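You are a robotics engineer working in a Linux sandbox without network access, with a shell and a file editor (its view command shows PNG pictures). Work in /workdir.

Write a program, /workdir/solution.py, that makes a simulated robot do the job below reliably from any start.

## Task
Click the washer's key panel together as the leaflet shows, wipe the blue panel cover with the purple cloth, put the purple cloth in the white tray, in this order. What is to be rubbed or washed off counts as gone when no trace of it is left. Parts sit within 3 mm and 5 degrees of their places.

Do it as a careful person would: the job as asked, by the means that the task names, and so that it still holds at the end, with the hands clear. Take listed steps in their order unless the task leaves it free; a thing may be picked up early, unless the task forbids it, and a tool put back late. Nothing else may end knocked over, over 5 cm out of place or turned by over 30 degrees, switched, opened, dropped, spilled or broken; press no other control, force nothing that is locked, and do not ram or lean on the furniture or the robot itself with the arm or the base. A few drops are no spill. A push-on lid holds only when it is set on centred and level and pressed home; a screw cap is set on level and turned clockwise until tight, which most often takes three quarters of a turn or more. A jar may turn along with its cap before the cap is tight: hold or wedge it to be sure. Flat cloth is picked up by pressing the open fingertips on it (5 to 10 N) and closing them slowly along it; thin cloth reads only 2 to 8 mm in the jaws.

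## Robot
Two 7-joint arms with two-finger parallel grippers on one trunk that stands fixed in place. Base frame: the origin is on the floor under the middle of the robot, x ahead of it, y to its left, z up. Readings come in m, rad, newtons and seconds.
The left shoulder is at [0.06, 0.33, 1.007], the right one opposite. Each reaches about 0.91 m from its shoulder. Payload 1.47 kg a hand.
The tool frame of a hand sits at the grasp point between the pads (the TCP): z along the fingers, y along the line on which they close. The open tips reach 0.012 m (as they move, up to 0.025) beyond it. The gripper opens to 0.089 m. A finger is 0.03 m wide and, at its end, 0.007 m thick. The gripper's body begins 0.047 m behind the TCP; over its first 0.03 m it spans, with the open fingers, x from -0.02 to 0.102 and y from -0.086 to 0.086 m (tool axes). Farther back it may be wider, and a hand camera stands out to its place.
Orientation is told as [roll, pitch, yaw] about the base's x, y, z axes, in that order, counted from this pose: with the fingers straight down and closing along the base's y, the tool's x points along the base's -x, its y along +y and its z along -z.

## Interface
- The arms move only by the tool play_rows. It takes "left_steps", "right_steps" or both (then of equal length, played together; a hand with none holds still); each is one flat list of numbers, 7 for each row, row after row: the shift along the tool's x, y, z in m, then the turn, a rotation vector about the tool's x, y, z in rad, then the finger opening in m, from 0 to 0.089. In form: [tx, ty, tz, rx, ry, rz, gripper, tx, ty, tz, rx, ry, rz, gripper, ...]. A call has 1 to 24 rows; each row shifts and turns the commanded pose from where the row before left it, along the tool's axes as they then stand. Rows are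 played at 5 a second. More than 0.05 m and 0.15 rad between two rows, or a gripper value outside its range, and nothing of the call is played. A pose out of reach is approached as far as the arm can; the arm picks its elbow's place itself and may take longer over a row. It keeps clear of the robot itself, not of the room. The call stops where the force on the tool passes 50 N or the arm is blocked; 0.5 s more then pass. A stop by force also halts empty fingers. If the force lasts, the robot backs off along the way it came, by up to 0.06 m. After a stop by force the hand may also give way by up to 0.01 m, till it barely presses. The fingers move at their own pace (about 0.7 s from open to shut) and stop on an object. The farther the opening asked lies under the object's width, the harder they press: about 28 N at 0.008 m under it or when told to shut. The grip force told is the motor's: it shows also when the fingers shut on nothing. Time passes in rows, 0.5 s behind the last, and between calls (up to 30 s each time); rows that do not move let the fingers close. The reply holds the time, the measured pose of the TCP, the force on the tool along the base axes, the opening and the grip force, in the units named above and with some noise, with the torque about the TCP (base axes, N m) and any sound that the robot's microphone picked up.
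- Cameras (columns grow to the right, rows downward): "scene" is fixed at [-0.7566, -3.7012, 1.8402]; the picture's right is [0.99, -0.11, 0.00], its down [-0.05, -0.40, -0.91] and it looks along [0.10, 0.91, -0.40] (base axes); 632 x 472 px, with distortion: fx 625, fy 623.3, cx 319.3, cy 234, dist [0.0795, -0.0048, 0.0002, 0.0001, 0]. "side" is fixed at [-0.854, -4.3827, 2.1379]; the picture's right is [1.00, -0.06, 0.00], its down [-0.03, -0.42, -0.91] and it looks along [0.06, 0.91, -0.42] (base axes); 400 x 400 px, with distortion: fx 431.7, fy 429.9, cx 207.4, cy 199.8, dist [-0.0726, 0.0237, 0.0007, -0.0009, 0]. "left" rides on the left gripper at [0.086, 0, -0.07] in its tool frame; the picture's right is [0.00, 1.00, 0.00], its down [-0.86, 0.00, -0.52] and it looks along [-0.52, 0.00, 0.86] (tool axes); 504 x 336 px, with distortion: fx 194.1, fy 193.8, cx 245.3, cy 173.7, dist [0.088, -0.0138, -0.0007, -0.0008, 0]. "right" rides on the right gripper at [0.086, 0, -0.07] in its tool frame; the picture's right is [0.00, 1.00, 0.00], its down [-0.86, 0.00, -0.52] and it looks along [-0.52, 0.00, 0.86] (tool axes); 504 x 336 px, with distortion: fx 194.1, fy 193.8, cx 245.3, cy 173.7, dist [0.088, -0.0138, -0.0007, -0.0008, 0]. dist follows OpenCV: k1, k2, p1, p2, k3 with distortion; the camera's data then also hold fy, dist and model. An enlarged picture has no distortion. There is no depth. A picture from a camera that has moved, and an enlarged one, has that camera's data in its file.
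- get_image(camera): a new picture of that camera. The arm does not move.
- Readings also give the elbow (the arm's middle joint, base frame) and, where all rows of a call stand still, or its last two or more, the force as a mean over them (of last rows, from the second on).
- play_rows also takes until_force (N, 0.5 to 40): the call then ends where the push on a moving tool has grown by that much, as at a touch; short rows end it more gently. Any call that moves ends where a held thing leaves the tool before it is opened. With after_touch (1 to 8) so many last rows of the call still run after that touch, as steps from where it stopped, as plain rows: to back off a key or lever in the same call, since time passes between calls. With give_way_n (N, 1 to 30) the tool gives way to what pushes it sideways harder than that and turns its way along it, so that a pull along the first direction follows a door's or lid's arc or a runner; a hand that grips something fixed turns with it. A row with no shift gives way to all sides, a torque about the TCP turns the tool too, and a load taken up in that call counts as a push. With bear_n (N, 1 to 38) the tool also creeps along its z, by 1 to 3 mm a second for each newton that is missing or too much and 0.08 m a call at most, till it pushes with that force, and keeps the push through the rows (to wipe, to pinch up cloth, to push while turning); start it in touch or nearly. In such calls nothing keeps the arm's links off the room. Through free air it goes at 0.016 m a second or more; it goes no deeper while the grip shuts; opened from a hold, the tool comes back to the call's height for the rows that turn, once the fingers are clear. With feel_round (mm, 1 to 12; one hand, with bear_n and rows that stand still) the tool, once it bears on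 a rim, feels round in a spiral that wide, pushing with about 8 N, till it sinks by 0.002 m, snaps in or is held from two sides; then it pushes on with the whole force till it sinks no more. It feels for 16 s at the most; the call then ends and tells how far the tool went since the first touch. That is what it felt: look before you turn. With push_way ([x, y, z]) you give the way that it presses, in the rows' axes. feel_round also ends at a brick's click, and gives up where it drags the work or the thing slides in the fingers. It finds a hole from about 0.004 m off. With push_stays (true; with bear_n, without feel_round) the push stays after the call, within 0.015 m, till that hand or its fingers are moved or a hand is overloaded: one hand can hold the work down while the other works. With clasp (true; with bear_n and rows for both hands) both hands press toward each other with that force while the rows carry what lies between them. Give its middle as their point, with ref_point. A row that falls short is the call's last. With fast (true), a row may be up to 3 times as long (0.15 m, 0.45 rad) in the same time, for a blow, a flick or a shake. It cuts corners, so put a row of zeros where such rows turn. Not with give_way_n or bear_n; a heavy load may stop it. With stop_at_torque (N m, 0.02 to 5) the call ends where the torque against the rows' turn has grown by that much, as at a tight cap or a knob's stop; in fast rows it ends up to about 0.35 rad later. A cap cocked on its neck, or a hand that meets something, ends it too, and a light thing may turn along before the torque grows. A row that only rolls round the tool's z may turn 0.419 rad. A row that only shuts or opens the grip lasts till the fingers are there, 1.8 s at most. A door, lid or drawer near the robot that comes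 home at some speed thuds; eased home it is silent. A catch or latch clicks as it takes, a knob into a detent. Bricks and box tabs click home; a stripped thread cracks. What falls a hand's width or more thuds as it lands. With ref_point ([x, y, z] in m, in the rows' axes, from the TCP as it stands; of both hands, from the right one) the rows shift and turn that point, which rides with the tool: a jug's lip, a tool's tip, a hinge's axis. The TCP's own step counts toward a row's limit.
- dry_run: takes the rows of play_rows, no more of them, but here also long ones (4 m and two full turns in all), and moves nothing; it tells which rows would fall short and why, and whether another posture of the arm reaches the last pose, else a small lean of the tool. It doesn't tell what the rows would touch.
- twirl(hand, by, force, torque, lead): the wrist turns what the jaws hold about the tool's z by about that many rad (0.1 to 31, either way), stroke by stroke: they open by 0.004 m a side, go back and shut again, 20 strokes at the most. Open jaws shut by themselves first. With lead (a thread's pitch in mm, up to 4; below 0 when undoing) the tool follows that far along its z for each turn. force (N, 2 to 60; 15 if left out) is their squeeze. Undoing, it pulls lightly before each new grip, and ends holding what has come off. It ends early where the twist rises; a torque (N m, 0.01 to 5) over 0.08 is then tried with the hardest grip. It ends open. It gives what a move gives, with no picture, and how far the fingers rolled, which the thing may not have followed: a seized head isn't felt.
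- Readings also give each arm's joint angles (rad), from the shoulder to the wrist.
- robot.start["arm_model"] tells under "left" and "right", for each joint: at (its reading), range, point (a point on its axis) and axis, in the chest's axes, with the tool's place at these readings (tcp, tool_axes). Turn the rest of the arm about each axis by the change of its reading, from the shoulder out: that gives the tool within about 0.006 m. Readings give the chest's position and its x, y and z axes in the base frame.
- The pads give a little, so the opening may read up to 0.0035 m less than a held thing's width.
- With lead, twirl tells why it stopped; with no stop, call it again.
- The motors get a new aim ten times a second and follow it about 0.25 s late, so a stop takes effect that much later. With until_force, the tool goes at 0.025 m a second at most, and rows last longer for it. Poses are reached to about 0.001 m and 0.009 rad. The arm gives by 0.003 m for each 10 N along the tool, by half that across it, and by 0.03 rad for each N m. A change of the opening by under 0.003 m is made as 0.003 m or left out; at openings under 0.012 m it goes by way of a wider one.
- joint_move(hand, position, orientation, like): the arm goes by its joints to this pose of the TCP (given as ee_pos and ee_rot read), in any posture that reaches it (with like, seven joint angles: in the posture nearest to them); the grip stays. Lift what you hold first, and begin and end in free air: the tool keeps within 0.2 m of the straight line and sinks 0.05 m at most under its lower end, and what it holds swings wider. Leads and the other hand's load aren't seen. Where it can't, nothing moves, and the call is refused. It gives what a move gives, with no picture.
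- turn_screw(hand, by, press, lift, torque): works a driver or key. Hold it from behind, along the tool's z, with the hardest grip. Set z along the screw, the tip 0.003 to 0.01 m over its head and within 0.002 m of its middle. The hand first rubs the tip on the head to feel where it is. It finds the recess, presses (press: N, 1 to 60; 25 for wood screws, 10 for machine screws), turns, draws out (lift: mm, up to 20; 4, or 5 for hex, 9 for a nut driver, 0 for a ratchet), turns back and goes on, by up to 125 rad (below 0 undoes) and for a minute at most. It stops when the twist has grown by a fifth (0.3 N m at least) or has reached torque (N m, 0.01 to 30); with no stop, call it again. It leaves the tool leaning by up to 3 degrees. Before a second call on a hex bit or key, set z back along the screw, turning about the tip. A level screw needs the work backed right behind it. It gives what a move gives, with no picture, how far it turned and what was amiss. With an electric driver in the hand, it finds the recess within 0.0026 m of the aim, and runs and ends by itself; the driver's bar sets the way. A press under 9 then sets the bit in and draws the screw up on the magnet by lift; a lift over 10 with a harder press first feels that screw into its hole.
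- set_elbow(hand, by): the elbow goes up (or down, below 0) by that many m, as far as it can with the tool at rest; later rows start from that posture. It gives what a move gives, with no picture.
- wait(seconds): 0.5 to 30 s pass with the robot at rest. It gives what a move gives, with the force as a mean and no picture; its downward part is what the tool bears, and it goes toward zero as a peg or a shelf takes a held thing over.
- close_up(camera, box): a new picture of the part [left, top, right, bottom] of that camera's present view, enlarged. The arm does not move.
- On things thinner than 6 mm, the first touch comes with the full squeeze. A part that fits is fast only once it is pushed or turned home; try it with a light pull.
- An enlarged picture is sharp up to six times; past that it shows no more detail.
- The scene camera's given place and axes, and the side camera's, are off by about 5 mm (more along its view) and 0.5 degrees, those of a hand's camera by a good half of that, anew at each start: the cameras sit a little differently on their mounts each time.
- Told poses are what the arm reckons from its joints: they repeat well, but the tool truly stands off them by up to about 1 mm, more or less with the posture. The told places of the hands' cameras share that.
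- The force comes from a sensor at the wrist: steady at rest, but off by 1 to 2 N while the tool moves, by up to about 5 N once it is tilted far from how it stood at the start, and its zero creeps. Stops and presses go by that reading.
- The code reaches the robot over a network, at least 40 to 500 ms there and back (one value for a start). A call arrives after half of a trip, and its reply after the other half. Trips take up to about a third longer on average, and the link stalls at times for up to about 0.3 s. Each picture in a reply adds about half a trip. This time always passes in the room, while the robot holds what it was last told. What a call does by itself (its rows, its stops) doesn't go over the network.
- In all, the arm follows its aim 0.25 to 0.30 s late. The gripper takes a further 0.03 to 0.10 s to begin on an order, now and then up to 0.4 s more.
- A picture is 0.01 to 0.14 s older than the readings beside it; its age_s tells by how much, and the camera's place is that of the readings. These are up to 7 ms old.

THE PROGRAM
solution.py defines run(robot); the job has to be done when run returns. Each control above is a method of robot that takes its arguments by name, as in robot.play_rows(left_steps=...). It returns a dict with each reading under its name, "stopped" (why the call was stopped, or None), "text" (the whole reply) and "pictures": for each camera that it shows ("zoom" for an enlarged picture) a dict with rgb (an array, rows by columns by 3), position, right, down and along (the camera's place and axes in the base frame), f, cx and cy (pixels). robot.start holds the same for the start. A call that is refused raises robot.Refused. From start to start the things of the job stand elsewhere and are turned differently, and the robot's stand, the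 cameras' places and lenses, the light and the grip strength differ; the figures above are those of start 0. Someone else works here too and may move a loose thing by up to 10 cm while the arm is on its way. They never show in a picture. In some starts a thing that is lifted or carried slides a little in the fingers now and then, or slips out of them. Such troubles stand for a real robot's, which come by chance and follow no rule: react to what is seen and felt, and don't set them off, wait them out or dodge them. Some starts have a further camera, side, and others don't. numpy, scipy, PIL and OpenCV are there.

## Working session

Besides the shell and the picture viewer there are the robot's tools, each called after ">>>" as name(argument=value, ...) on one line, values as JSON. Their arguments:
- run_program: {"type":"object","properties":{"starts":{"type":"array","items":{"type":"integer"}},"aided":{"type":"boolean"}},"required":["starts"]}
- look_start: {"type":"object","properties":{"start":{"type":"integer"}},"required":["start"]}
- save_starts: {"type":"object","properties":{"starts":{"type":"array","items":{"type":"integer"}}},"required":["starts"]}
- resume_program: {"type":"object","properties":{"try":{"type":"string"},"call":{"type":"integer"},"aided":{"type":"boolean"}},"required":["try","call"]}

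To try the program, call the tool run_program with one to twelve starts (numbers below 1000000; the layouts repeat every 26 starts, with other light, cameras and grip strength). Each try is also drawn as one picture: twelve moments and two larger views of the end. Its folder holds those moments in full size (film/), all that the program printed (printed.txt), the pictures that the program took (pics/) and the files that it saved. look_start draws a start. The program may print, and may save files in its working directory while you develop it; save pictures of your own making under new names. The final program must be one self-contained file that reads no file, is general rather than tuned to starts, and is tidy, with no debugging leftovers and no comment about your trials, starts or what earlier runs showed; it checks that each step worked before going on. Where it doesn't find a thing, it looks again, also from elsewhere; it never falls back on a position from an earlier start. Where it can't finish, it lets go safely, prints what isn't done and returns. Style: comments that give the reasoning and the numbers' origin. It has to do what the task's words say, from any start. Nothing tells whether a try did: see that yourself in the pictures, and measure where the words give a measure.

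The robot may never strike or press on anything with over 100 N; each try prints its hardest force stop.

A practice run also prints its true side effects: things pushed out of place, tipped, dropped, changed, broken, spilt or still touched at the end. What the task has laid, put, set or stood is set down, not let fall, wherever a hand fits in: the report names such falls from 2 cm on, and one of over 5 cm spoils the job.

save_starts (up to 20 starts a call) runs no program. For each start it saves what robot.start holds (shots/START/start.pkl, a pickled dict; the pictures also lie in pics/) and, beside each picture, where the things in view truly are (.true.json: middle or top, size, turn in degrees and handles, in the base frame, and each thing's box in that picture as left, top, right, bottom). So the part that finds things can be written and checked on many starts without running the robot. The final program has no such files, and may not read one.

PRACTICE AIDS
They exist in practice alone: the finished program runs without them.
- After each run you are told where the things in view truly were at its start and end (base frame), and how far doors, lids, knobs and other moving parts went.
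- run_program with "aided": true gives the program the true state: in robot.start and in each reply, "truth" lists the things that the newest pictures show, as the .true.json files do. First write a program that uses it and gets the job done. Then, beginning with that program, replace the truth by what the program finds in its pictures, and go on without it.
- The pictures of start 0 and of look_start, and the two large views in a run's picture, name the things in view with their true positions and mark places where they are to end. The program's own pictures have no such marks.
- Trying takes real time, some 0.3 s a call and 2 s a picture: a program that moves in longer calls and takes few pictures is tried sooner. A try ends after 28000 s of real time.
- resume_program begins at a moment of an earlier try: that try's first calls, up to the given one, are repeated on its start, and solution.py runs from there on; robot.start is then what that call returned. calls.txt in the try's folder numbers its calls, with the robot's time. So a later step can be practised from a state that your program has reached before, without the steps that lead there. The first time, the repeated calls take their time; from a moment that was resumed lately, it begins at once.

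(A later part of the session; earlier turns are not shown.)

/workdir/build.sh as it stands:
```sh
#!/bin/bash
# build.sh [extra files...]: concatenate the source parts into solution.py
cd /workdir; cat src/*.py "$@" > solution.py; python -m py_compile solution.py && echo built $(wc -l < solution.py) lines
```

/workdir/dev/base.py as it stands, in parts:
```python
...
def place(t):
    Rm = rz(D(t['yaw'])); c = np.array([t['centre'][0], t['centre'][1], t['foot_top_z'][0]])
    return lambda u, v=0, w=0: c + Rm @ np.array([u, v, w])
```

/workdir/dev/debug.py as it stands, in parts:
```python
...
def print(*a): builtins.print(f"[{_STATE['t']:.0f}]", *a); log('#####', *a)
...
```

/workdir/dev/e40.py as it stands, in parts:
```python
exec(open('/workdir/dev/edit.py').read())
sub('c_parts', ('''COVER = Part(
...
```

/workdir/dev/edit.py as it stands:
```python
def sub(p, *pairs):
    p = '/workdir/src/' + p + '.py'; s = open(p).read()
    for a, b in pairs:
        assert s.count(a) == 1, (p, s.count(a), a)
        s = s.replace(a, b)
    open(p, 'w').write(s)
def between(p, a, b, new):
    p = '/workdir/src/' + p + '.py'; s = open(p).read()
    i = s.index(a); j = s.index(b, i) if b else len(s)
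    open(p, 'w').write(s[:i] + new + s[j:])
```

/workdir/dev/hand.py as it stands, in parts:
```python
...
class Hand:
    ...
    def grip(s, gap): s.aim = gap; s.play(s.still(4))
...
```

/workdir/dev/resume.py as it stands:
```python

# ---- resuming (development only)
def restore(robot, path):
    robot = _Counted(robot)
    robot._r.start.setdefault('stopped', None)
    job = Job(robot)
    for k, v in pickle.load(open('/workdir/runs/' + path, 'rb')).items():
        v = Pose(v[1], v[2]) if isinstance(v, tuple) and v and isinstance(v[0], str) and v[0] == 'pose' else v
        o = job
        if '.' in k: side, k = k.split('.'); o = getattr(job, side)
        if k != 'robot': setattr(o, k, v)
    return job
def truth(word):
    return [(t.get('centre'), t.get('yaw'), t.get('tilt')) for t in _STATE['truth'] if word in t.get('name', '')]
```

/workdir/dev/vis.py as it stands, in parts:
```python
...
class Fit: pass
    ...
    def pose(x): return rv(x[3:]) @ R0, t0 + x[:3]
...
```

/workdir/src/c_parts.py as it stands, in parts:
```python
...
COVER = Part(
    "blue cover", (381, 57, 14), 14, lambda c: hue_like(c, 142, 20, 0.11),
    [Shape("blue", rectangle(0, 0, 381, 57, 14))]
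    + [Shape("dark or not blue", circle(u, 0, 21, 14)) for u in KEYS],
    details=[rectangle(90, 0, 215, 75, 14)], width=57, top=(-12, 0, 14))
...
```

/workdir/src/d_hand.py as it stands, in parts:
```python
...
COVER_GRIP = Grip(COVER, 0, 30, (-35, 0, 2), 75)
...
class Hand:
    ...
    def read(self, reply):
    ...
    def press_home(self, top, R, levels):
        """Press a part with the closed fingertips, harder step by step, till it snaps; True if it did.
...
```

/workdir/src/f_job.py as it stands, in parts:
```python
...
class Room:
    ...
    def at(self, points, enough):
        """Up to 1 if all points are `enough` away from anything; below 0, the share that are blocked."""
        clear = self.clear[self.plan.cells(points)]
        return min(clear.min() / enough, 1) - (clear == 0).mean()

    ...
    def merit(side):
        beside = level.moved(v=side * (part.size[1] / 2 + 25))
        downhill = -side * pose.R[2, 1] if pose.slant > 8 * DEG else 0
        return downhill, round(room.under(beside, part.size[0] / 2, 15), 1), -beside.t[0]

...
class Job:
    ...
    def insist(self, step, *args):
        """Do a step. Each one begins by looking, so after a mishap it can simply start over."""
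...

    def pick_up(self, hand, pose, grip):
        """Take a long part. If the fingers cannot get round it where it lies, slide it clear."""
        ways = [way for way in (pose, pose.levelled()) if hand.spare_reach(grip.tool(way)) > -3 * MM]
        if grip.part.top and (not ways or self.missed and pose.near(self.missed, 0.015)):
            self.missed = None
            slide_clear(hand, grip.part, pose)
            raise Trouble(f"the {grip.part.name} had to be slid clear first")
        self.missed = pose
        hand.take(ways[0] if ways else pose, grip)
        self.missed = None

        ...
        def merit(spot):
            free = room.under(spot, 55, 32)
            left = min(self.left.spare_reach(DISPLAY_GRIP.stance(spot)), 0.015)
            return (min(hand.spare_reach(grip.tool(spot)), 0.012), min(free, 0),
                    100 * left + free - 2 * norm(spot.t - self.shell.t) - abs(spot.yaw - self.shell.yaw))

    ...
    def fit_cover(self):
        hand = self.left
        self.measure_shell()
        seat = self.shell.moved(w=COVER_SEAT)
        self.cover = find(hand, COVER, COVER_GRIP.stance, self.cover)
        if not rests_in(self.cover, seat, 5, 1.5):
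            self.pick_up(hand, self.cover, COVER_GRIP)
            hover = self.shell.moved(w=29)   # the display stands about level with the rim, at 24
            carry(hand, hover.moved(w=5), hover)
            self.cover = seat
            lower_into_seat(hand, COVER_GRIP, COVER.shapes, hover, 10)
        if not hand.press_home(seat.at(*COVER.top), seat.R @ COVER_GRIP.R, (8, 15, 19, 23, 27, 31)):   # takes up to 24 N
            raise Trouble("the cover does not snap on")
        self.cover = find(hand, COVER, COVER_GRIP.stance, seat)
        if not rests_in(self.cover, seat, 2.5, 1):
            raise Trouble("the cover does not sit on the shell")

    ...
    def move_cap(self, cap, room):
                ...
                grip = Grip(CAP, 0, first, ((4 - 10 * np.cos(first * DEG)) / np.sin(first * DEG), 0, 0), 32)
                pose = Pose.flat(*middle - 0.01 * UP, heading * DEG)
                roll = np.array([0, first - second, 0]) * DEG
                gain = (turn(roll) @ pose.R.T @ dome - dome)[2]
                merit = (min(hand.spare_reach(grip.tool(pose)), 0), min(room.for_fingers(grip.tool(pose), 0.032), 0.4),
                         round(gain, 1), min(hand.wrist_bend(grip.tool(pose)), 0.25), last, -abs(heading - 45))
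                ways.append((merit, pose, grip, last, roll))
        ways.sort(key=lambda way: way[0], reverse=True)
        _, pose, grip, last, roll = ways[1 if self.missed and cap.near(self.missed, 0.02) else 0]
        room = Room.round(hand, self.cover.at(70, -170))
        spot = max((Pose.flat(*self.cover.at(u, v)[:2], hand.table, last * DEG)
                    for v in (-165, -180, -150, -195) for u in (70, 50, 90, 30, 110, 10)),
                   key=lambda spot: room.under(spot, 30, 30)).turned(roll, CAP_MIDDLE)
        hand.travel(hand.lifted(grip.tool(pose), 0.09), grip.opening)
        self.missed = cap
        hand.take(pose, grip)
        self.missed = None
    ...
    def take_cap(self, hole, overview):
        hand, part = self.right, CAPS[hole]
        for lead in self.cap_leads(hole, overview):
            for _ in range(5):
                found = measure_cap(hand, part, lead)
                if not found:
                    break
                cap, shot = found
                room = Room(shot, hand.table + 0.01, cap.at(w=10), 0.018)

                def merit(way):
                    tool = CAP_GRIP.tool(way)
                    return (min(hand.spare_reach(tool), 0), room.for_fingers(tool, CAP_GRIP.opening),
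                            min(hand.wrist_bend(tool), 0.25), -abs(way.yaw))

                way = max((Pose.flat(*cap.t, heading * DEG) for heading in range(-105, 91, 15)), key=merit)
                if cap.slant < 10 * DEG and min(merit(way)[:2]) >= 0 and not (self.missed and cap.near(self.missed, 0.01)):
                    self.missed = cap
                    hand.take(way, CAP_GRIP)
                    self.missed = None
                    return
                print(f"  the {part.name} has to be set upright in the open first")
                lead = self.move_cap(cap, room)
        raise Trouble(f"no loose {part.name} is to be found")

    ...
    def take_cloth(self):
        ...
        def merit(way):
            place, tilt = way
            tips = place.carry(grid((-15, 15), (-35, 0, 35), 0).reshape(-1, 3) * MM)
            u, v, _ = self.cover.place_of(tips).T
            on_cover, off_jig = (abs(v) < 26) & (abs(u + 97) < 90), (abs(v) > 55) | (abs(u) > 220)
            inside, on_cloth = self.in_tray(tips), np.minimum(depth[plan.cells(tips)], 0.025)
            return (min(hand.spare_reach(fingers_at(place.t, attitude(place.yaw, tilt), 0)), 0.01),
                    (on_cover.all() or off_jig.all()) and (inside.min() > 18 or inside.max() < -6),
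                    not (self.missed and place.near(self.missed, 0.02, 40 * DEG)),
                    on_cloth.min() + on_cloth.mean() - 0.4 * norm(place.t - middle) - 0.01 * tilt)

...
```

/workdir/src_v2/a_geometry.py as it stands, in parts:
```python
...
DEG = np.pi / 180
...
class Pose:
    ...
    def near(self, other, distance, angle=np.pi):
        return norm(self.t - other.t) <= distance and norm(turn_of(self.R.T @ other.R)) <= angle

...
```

```bash
cd /workdir; for s in 57 58 62 65; do echo "== $s"; cat runs/035_start$s/printed.txt | cut -c1-120 | grep -A30 "cover on the shell"; ls runs/035_start$s/state_* | sed 's/.*state_//; s/.pkl//' | sort -n | tr '\n' ' '; echo; done; cat dev/ex27.py; head -3 runs/035_start56/calls.txt
```

```text
== 57
[623] Done: the cover on the shell
[679] Done: the silver cap in hole 1
[700] STAGED DROP cap 36 [668.6 -48.3 826.6] [-179.9  -23.8   -6.4]
[702]   the cap slipped out of the fingers
[747] Done: the silver cap in hole 2
[796] Done: the silver cap in hole 3
[816]   the cap slipped out of the fingers
[824]   the silver cap has to be set upright in the open first
[856]   the silver cap has to be set upright in the open first
[899] STAGED DROP cap 125 [596.8  43.1 810.3] [-179.9  -24.     0.1]
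[901]   the cap slipped out of the fingers
[950] Done: the silver cap in hole 4
[997] Done: the red cap in hole 5
[1046] Done: the green cap in hole 6
[1048] Done: the check of the caps
[1210] STAGED DROP cloth 64 [731.8 250.  889.8] [179.9 -25.8 -90.3]
[1212]   the purple cloth slipped out of the fingers
[1237]   the left arm cannot get where it should
[1517] Done: the cover wiped
[1555] Done: the cloth in the tray
20 39 77 193 268 300 343 373 464 493 523 526 708 723 
== 58
[542] Done: the cover on the shell
[567]   the cap slipped out of the fingers
[585] STAGED DROP cap 39 [677.  -77.6 825.3] [180.  -23.7  -6.3]
[586]   the cap slipped out of the fingers
[594]   the silver cap has to be set upright in the open first
[622]   the silver cap has to be set upright in the open first
[637]   the cap slipped out of the fingers
[684] Done: the silver cap in hole 1
[728] Done: the silver cap in hole 2
[745] STAGED DROP cap 111 [ 604.5 -212.1  826.1] [179.8 -24.  -25.4]
[747]   the cap slipped out of the fingers
[754]   the silver cap has to be set upright in the open first
[789]   the silver cap has to be set upright in the open first
[817]   the silver cap has to be set upright in the open first
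[845]   the silver cap has to be set upright in the open first
[875]   the silver cap has to be set upright in the open first
[906]   the silver cap has to be set upright in the open first
[972] Done: the silver cap in hole 3
[981]   the silver cap has to be set upright in the open first
[1010]   the silver cap has to be set upright in the open first
[1045]   the silver cap has to be set upright in the open first
[1074]   the silver cap has to be set upright in the open first
[1107]   the silver cap has to be set upright in the open first
[1139]   the silver cap has to be set upright in the open first
[1172]   the silver cap has to be set upright in the open first
[1205]   the silver cap has to be set upright in the open first
[1238]   the silver cap has to be set upright in the open first
[1268]   the silver cap has to be set upright in the open first
[1313]   the silver cap has to be set upright in the open first
[1342]   the silver cap has to be set upright in the open first
[1378]   the silver cap has to be set upright in the open first
20 39 90 206 261 355 384 526 
== 62
[549] Done: the cover on the shell
[571] STAGED DROP cap 3 [ 710.4 -283.   825. ] [179.6 -23.7 -14.7]
[572]   the cap slipped out of the fingers
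[623] Done: the silver cap in hole 1
[629]   the silver cap has to be set upright in the open first
[658]   the silver cap has to be set upright in the open first
[689]   the silver cap has to be set upright in the open first
[717]   the silver cap has to be set upright in the open first
[737] STAGED DROP cap 121 [594.9  22.2 821.7] [-179.8  -54.5   87.6]
[739]   the cap slipped out of the fingers
[788] Done: the silver cap in hole 2
[836] Done: the silver cap in hole 3
[843]   the silver cap has to be set upright in the open first
[878]   the silver cap has to be set upright in the open first
[946] Done: the silver cap in hole 4
[964]   the cap slipped out of the fingers
[970]   the red cap has to be set upright in the open first
[998]   the red cap has to be set upright in the open first
[1025]   the red cap has to be set upright in the open first
[1089] Done: the red cap in hole 5
[1130] Done: the green cap in hole 6
[1132] Done: the check of the caps
[1227] Done: the cover wiped
[1231] STAGED DROP cloth 49 [597.  104.8 939.5] [-179.8  -29.8  -22.6]
[1233]   the purple cloth slipped out of the fingers
[1300] Done: the cloth in the tray
20 41 77 195 261 310 407 439 505 596 625 628 665 697 
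== 65
[472] Done: the cover on the shell
[504] STAGED DROP cap 23 [726.5  38.7 826.8] [-179.9  -24.2   -0.1]
[506]   the cap slipped out of the fingers
[556] Done: the silver cap in hole 1
[602] Done: the silver cap in hole 2
[611]   the silver cap has to be set upright in the open first
[648]   the silver cap has to be set upright in the open first
[668] STAGED DROP cap 94 [595.6  -0.4 823.8] [179.7 -28.8  89.1]
[670]   the cap slipped out of the fingers
[682]   the silver cap has to be set upright in the open first
[718]   the silver cap has to be set upright in the open first
[749]   the silver cap has to be set upright in the open first
[785]   the silver cap has to be set upright in the open first
[816]   the silver cap has to be set upright in the open first
[894] Done: the silver cap in hole 3
[905]   the silver cap has to be set upright in the open first
[936]   the silver cap has to be set upright in the open first
[976]   the silver cap has to be set upright in the open first
[1007]   the silver cap has to be set upright in the open first
[1046]   the silver cap has to be set upright in the open first
[1081]   the silver cap has to be set upright in the open first
[1120]   the silver cap has to be set upright in the open first
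[1191]   the silver cap does not snap
[1214]   the silver cap does not snap
[1239]   the silver cap does not snap
[1263] Done: the silver cap in hole 4
[1306] Done: the red cap in hole 5
[1350] Done: the green cap in hole 6
[1352] Done: the check of the caps
[1445] Done: the cover wiped
[1461] STAGED DROP cloth 62 [776.5 312.9 935.4] [179.9 -31.    0. ]
20 39 92 201 267 315 345 495 693 722 751 754 791 852 
def run(robot):
    job = restore(robot, '034_start54/state_414.pkl'); hand = job.right
    job.left.parked = True
    def tr():
        r = job.robot.get_image(camera='right')
        for t in r.get('truth', []):
            if 'cap' in t.get('name', ''): print(t)
    tr()
    for hole in (3, 2):
        top = job.cover.at(KEYS[hole], 0, CAP_SEAT + 20)
        zero = hand.feel_for(top, CAP_GRIP.R)
        print('hole', hole, 'expected', fingers_at(top, CAP_GRIP.R, 0).t[2], 'touch', hand.pose.t[2])
        for n in (5, 9, 13, 17, 1):
            hand.bear(n, zero); print(n, hand.pose.t[2], hand.force, hand.snaps)
        hand.rise(0.015)
    tr()
1 3.1 s play_rows
2 6.2 s play_rows
3 8.3 s joint_move
```

```bash
cd /workdir; grep -A3 "STAGED DROP cloth" runs/035_start{57,65}/log.txt | cut -c1-130; sed -n 117p runs/035_start60/calls.txt; sed -n 526p runs/035_start58/calls.txt
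cat > dev/ex28.py <<'EOF'
CASES = {497.7: ('035_start56/state_208.pkl', [('fit_cover',)]), 895.6: ('035_start59/state_334.pkl', [('fit_cover',)]),
         415.7: ('035_start64/state_213.pkl', [('fit_cover',)]), 216.6: ('035_start60/state_94.pkl', [('fit_display',)]),
         972.0: ('035_start58/state_526.pkl', [('fit_cap', 3)]),
         1212: ('035_start57/state_526.pkl', [('wipe',), ('stow_cloth',)]),
         1463: ('035_start65/state_852.pkl', [('stow_cloth',)])}
def run(robot):
    path, steps = CASES[min(CASES, key=lambda t: abs(t - robot.start['time']))]
    job = restore(robot, path); _STATE['limit'] = 330
    try:
        for name, *args in steps:
            job.insist(getattr(job, name), *args); print('Done', name)
    except (Trouble, _Enough) as t: print('gave up', t)
EOF
./build.sh dev/debug.py dev/resume.py dev/ex28.py
```

```text
runs/035_start57/log.txt: 587 1210.1 ##### STAGED DROP cloth 64 [731.8 250.  889.8] [179.9 -25.8 -90.3]
runs/035_start57/log.txt- 588 1212.0 L travel<smudges n=4 p=[731.8 250.1 889.8] a=[-90.3  25.9  -0.1] d=[-0.1 -0.3 -0.2] gap=0.0 F
runs/035_start57/log.txt- 588 1212.0 #####   the purple cloth slipped out of the fingers
runs/035_start57/log.txt- 589 1215.8 L travel<survey n=15 p=[582.5  79.6 954.9] a=[-0.1 31.1  0.1] d=[-0.6 -0.4 -0.4] gap=88.8 F=[
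--
runs/035_start65/log.txt: 801 1460.8 ##### STAGED DROP cloth 62 [776.5 312.9 935.4] [179.9 -31.    0. ]
runs/035_start65/log.txt- 802 1462.7 L travel<find n=4 p=[776.5 313.  935.4] a=[ 0.  31.  -0.1] d=[-0.4  0.1 -0.1] gap=0.0 F=[ 0. 
runs/035_start65/log.txt- 802 1462.7 #####   the purple cloth slipped out of the fingers
runs/035_start65/log.txt- 803 1465.4 L travel<survey n=10 p=[583.   79.9 956.6] a=[-0.  31.1 -0. ] d=[-0.1 -0.1  0.6] gap=88.4 F=[
117 217.1 s play_rows
526 971.7 s play_rows
built 1857 lines
```

>>> resume_program(try="runs/035_start56", call=228, aided=true)

```text
start 56: the program ran to its end; ended at 655 s after 82 calls; force stops 0; side effects: none; picture: runs/037_start56/film.png
truly, at the start (base frame, m): green circuit board middle [0.669, 0.061, 0.747], turned -91.0 degrees; black display block middle [0.744, -0.309, 0.746], turned -118.0 degrees; blue panel cover middle [0.592, 0.033, 0.747], turned -90.0 degrees; silver key cap middle [0.625, -0.264, 0.75], turned -147.0 degrees; silver key cap middle [0.649, -0.147, 0.75], turned 179.0 degrees; silver key cap middle [0.723, -0.192, 0.75], turned -179.0 degrees; silver key cap middle [0.649, -0.187, 0.75], turned 178.0 degrees; red key cap middle [0.568, -0.217, 0.75], turned -162.0 degrees; green key cap middle [0.769, -0.22, 0.75], turned 171.0 degrees; purple cloth middle [0.62, 0.382, 0.743], its own corners [[0.53, 0.426, 0.742], [0.531, 0.425, 0.745], [0.71, 0.421, 0.745], [0.709, 0.424, 0.742]], 56% lying open; panel tray top [0.86, 0.385, 0.744], turned -90.0 degrees; beige panel shell middle [0.76, 0.05, 0.764], turned -90.0 degrees
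truly, at the end (base frame, m): green circuit board middle [0.76, 0.049, 0.767], turned -90.0 degrees; black display block middle [0.76, 0.154, 0.769], turned -90.0 degrees; blue panel cover middle [0.76, 0.049, 0.772], turned -90.0 degrees; silver key cap middle [0.625, -0.264, 0.75], turned -147.0 degrees; silver key cap middle [0.649, -0.147, 0.75], turned 179.0 degrees; silver key cap middle [0.723, -0.192, 0.75], turned -179.0 degrees; silver key cap middle [0.649, -0.187, 0.75], turned 178.0 degrees; red key cap middle [0.568, -0.217, 0.75], turned -162.0 degrees; green key cap middle [0.769, -0.22, 0.75], turned 171.0 degrees; purple cloth middle [0.62, 0.382, 0.743], its own corners [[0.53, 0.426, 0.742], [0.531, 0.425, 0.745], [0.71, 0.421, 0.745], [0.709, 0.424, 0.742]], 56% lying open; beige panel shell middle [0.76, 0.049, 0.764], turned -90.0 degrees; leaflet middle [1.006, 0.034, 0.873], turned -102.0 degrees; white tray middle [0.86, 0.385, 0.755], turned -90.0 degrees
[534]   the fingers met something on the way to the blue cover
[567]   the blue cover had to be slid clear first
[654] Done fit_cover
```

>>> resume_program(try="runs/035_start60", call=117, aided=true)

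```text
start 60: the program ran to its end; ended at 508 s after 99 calls; force stops 0; side effects: none; picture: runs/038_start60/film.png
truly, at the start (base frame, m): green circuit board middle [0.673, 0.119, 0.747], turned -93.0 degrees; black display block middle [0.738, -0.255, 0.746], turned -102.0 degrees; blue panel cover middle [0.573, 0.039, 0.747], turned -89.0 degrees; silver key cap middle [0.545, -0.217, 0.75], turned 146.0 degrees; silver key cap middle [0.664, -0.125, 0.75], turned -170.0 degrees; silver key cap middle [0.589, -0.354, 0.75], turned 167.0 degrees; silver key cap middle [0.614, -0.25, 0.75], turned -152.0 degrees; red key cap middle [0.68, -0.224, 0.75], turned -179.0 degrees; green key cap middle [0.657, -0.317, 0.75], turned 155.0 degrees; purple cloth middle [0.62, 0.382, 0.743], its own corners [[0.529, 0.426, 0.742], [0.531, 0.425, 0.745], [0.71, 0.421, 0.745], [0.708, 0.424, 0.742]], 56% lying open; panel tray top [0.86, 0.385, 0.744], turned -90.0 degrees
truly, at the end (base frame, m): green circuit board middle [0.761, 0.049, 0.767], turned -90.0 degrees; black display block middle [0.761, 0.154, 0.769], turned -90.0 degrees; blue panel cover middle [0.573, 0.039, 0.747], turned -89.0 degrees; silver key cap middle [0.545, -0.217, 0.75], turned 146.0 degrees; silver key cap middle [0.664, -0.125, 0.75], turned -170.0 degrees; silver key cap middle [0.589, -0.354, 0.75], turned 167.0 degrees; silver key cap middle [0.614, -0.25, 0.75], turned -152.0 degrees; red key cap middle [0.68, -0.224, 0.75], turned -179.0 degrees; green key cap middle [0.657, -0.317, 0.75], turned 155.0 degrees; purple cloth middle [0.62, 0.382, 0.743], its own corners [[0.529, 0.426, 0.742], [0.531, 0.425, 0.745], [0.71, 0.421, 0.745], [0.708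, 0.424, 0.742]], 56% lying open; panel tray top [0.86, 0.385, 0.744], turned -90.0 degrees; beige panel shell middle [0.761, 0.05, 0.764], turned -90.0 degrees; white tray middle [0.86, 0.385, 0.755], turned -90.0 degrees; leaflet middle [0.949, -0.073, 0.873], turned -99.0 degrees
[288]   the black display is not to be found within the right hand's reach
[374]   the black display is not to be found within the left hand's reach
[507] Done fit_display
```

>>> resume_program(try="runs/035_start64", call=233, aided=true)

```text
start 64: the program ran to its end; ended at 558 s after 85 calls; force stops 0; side effects: none; picture: runs/039_start64/film.png
truly, at the start (base frame, m): green circuit board middle [0.662, 0.121, 0.747], turned -93.0 degrees; black display block middle [0.781, -0.289, 0.746], turned -59.0 degrees; blue panel cover middle [0.569, 0.092, 0.747], turned -86.0 degrees; silver key cap middle [0.611, -0.143, 0.75], turned 155.0 degrees; silver key cap middle [0.665, -0.153, 0.75], turned -171.0 degrees; silver key cap middle [0.595, -0.309, 0.75], turned 146.0 degrees; silver key cap middle [0.583, -0.259, 0.75], turned -159.0 degrees; red key cap middle [0.635, -0.207, 0.75], turned -163.0 degrees; green key cap middle [0.667, -0.355, 0.75], turned 170.0 degrees; purple cloth middle [0.62, 0.382, 0.743], its own corners [[0.53, 0.426, 0.742], [0.531, 0.425, 0.745], [0.71, 0.421, 0.745], [0.709, 0.424, 0.742]], 56% lying open; panel tray top [0.86, 0.385, 0.744], turned -90.0 degrees
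truly, at the end (base frame, m): green circuit board middle [0.761, 0.049, 0.767], turned -90.0 degrees; black display block middle [0.761, 0.154, 0.769], turned -90.0 degrees; blue panel cover middle [0.761, 0.05, 0.772], turned -90.0 degrees; silver key cap middle [0.611, -0.143, 0.75], turned 155.0 degrees; silver key cap middle [0.665, -0.153, 0.75], turned -171.0 degrees; silver key cap middle [0.595, -0.309, 0.75], turned 146.0 degrees; silver key cap middle [0.583, -0.259, 0.75], turned -159.0 degrees; red key cap middle [0.635, -0.207, 0.75], turned -163.0 degrees; green key cap middle [0.667, -0.355, 0.75], turned 170.0 degrees; purple cloth middle [0.62, 0.382, 0.743], its own corners [[0.53, 0.426, 0.742], [0.531, 0.425, 0.745], [0.71, 0.421, 0.745], [0.709, 0.424, 0.742]], 56% lying open; panel tray top [0.86, 0.385, 0.744], turned -90.0 degrees; beige panel shell middle [0.761, 0.05, 0.764], turned -90.0 degrees; leaflet middle [0.985, -0.04, 0.873], turned -104.0 degrees; white tray middle [0.86, 0.385, 0.755], turned -90.0 degrees
[450]   the fingers met something on the way to the blue cover
[481]   the blue cover had to be slid clear first
[558] Done fit_cover
```

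>>> resume_program(try="runs/035_start58", call=526, aided=true)

```text
start 58: the program ran to its end; ended at 1052 s after 53 calls; force stops 0; side effects: none; picture: runs/040_start58/film.png
truly, at the start (base frame, m): green circuit board middle [0.661, 0.023, 0.747], turned -93.0 degrees; black display block middle [0.746, -0.263, 0.746], turned -84.0 degrees; blue panel cover middle [0.581, 0.012, 0.747], turned -89.0 degrees; silver key cap middle [0.591, -0.247, 0.75], turned -163.0 degrees; silver key cap middle [0.68, -0.203, 0.75], turned 176.0 degrees; silver key cap middle [0.547, -0.309, 0.75], turned -164.0 degrees; silver key cap middle [0.678, -0.254, 0.75], turned -164.0 degrees; red key cap middle [0.595, -0.205, 0.75], turned 180.0 degrees; green key cap middle [0.668, -0.343, 0.75], turned -176.0 degrees; purple cloth middle [0.62, 0.382, 0.743], its own corners [[0.53, 0.426, 0.742], [0.531, 0.425, 0.745], [0.71, 0.421, 0.745], [0.709, 0.424, 0.742]], 56% lying open; panel tray top [0.86, 0.385, 0.744], turned -90.0 degrees
truly, at the end (base frame, m): green circuit board middle [0.76, 0.05, 0.767], turned -90.0 degrees; black display block middle [0.761, 0.155, 0.769], turned -90.0 degrees; blue panel cover middle [0.76, 0.05, 0.772], turned -90.0 degrees; silver key cap middle [0.76, -0.05, 0.778], turned -95.0 degrees; silver key cap middle [0.76, 0.01, 0.778], turned -170.0 degrees; silver key cap middle [0.76, 0.04, 0.778], turned -138.0 degrees; silver key cap middle [0.76, -0.02, 0.778], turned -80.0 degrees; red key cap middle [0.594, -0.205, 0.75], turned 180.0 degrees; purple cloth middle [0.62, 0.382, 0.743], its own corners [[0.53, 0.426, 0.742], [0.531, 0.425, 0.745], [0.71, 0.421, 0.745], [0.709, 0.424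, 0.742]], 56% lying open; panel tray top [0.86, 0.385, 0.744], turned -90.0 degrees; beige panel shell middle [0.76, 0.05, 0.764], turned -90.0 degrees; leaflet middle [0.974, -0.015, 0.873], turned -111.0 degrees; white tray middle [0.86, 0.385, 0.755], turned -90.0 degrees
[985]   the silver cap has to be set upright in the open first
[1052] Done fit_cap
```

>>> resume_program(try="runs/035_start65", call=802, aided=true)

```text
start 65: the program ran to its end; ended at 1532 s after 36 calls; force stops 0; side effects: none; picture: runs/041_start65/film.png
truly, at the start (base frame, m): green circuit board middle [0.677, 0.131, 0.747], turned -91.0 degrees; black display block middle [0.719, -0.253, 0.746], turned -82.0 degrees; blue panel cover middle [0.572, 0.057, 0.747], turned -93.0 degrees; silver key cap middle [0.563, -0.257, 0.75], turned -158.0 degrees; silver key cap middle [0.643, -0.213, 0.75], turned -150.0 degrees; silver key cap middle [0.552, -0.333, 0.75], turned 143.0 degrees; silver key cap middle [0.627, -0.277, 0.75], turned -165.0 degrees; red key cap middle [0.667, -0.119, 0.75], turned -159.0 degrees; green key cap middle [0.54, -0.205, 0.75], turned -156.0 degrees; purple cloth middle [0.62, 0.382, 0.743], its own corners [[0.529, 0.426, 0.742], [0.531, 0.425, 0.745], [0.71, 0.421, 0.745], [0.708, 0.424, 0.742]], 56% lying open; panel tray top [0.86, 0.385, 0.744], turned -90.0 degrees
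truly, at the end (base frame, m): green circuit board middle [0.759, 0.05, 0.767], turned -90.0 degrees; black display block middle [0.76, 0.155, 0.769], turned -90.0 degrees; blue panel cover middle [0.76, 0.051, 0.772], turned -90.0 degrees; silver key cap middle [0.759, 0.04, 0.778], turned -129.0 degrees; silver key cap middle [0.759, 0.01, 0.778], turned -135.0 degrees; silver key cap middle [0.759, -0.02, 0.778], turned -172.0 degrees; silver key cap middle [0.761, -0.048, 0.784], turned 177.0 degrees; red key cap middle [0.759, -0.083, 0.778], turned -157.0 degrees; green key cap middle [0.759, -0.115, 0.778], turned -125.0 degrees; purple cloth middle [0.874, 0.354, 0.757], its own corners [[0.861, 0.414, 0.746], [0.841, 0.377, 0.748], [0.846, 0.343, 0.752], [0.861, 0.33, 0.755]], 28% lying open; panel tray top [0.86, 0.385, 0.744], turned -90.0 degrees; white tray middle [0.86, 0.385, 0.755], turned -90.0 degrees; beige panel shell middle [0.76, 0.051, 0.764], turned -90.0 degrees
[1532] Done stow_cloth
```

```bash
cd /workdir; cat > dev/e41.py <<'EOF'
exec(open('/workdir/dev/edit.py').read())
sub('f_job', ('''        if not hand.press_home(seat.at(*COVER.top), seat.R @ COVER_GRIP.R, (8, 15, 19, 23, 27, 31)):   # takes up to 24 N
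''', '''        top, R = seat.at(*COVER.top), seat.R @ COVER_GRIP.R
        if not hand.press_home(top, R, (8, 15, 19, 23, 27, 31)):   # takes up to 24 N
'''), ('''                if cap.slant < 10 * DEG and min(merit(way)[:2]) >= 0 and not (self.missed and cap.near(self.missed, 0.01)):
''', '''                if cap.slant < 10 * DEG and min(merit(way)[:2]) >= 0 and not self.just_missed(cap):
'''), ('''ways[1 if self.missed and cap.near(self.missed, 0.02) else 0]''', '''ways[1 if self.just_missed(cap) else 0]'''),
('''        if grip.part.top and (not ways or self.missed and pose.near(self.missed, 0.015)):
''', '''        if grip.part.top and (not ways or self.just_missed(pose)):
'''), ('''                    not (self.missed and place.near(self.missed, 0.02, 40 * DEG)),
''', '''                    not self.just_missed(place),
'''), ('''    def pick_up(self''', '''    def just_missed(self, pose):
        return bool(self.missed) and pose.near(self.missed, 0.016)

    def pick_up(self'''))
EOF
python dev/e41.py; cat > dev/plan1.py <<'EOF'
LIMIT = 1000
def PLAN(rng):
    some = lambda p, a, b: [rng.randint(a, b)] if rng.random() < p else []
    return dict(board=some(0.4, 3, 12), displayR=some(0.9, 3, 24), display=some(0.5, 3, 13), cover=some(0.5, 3, 15),
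                cap=some(0.5, 3, 130) + [rng.randint(135, 200)], cloth=[rng.randint(2, 90)])
EOF
./build.sh && python dev/names.py; ./build.sh dev/debug.py dev/stress.py dev/plan1.py
```

```text
built 1761 lines
undefined set()
unused {'run'}
unknown attrs {'CELL'} stored unused set()
long lines []
built 1871 lines
```

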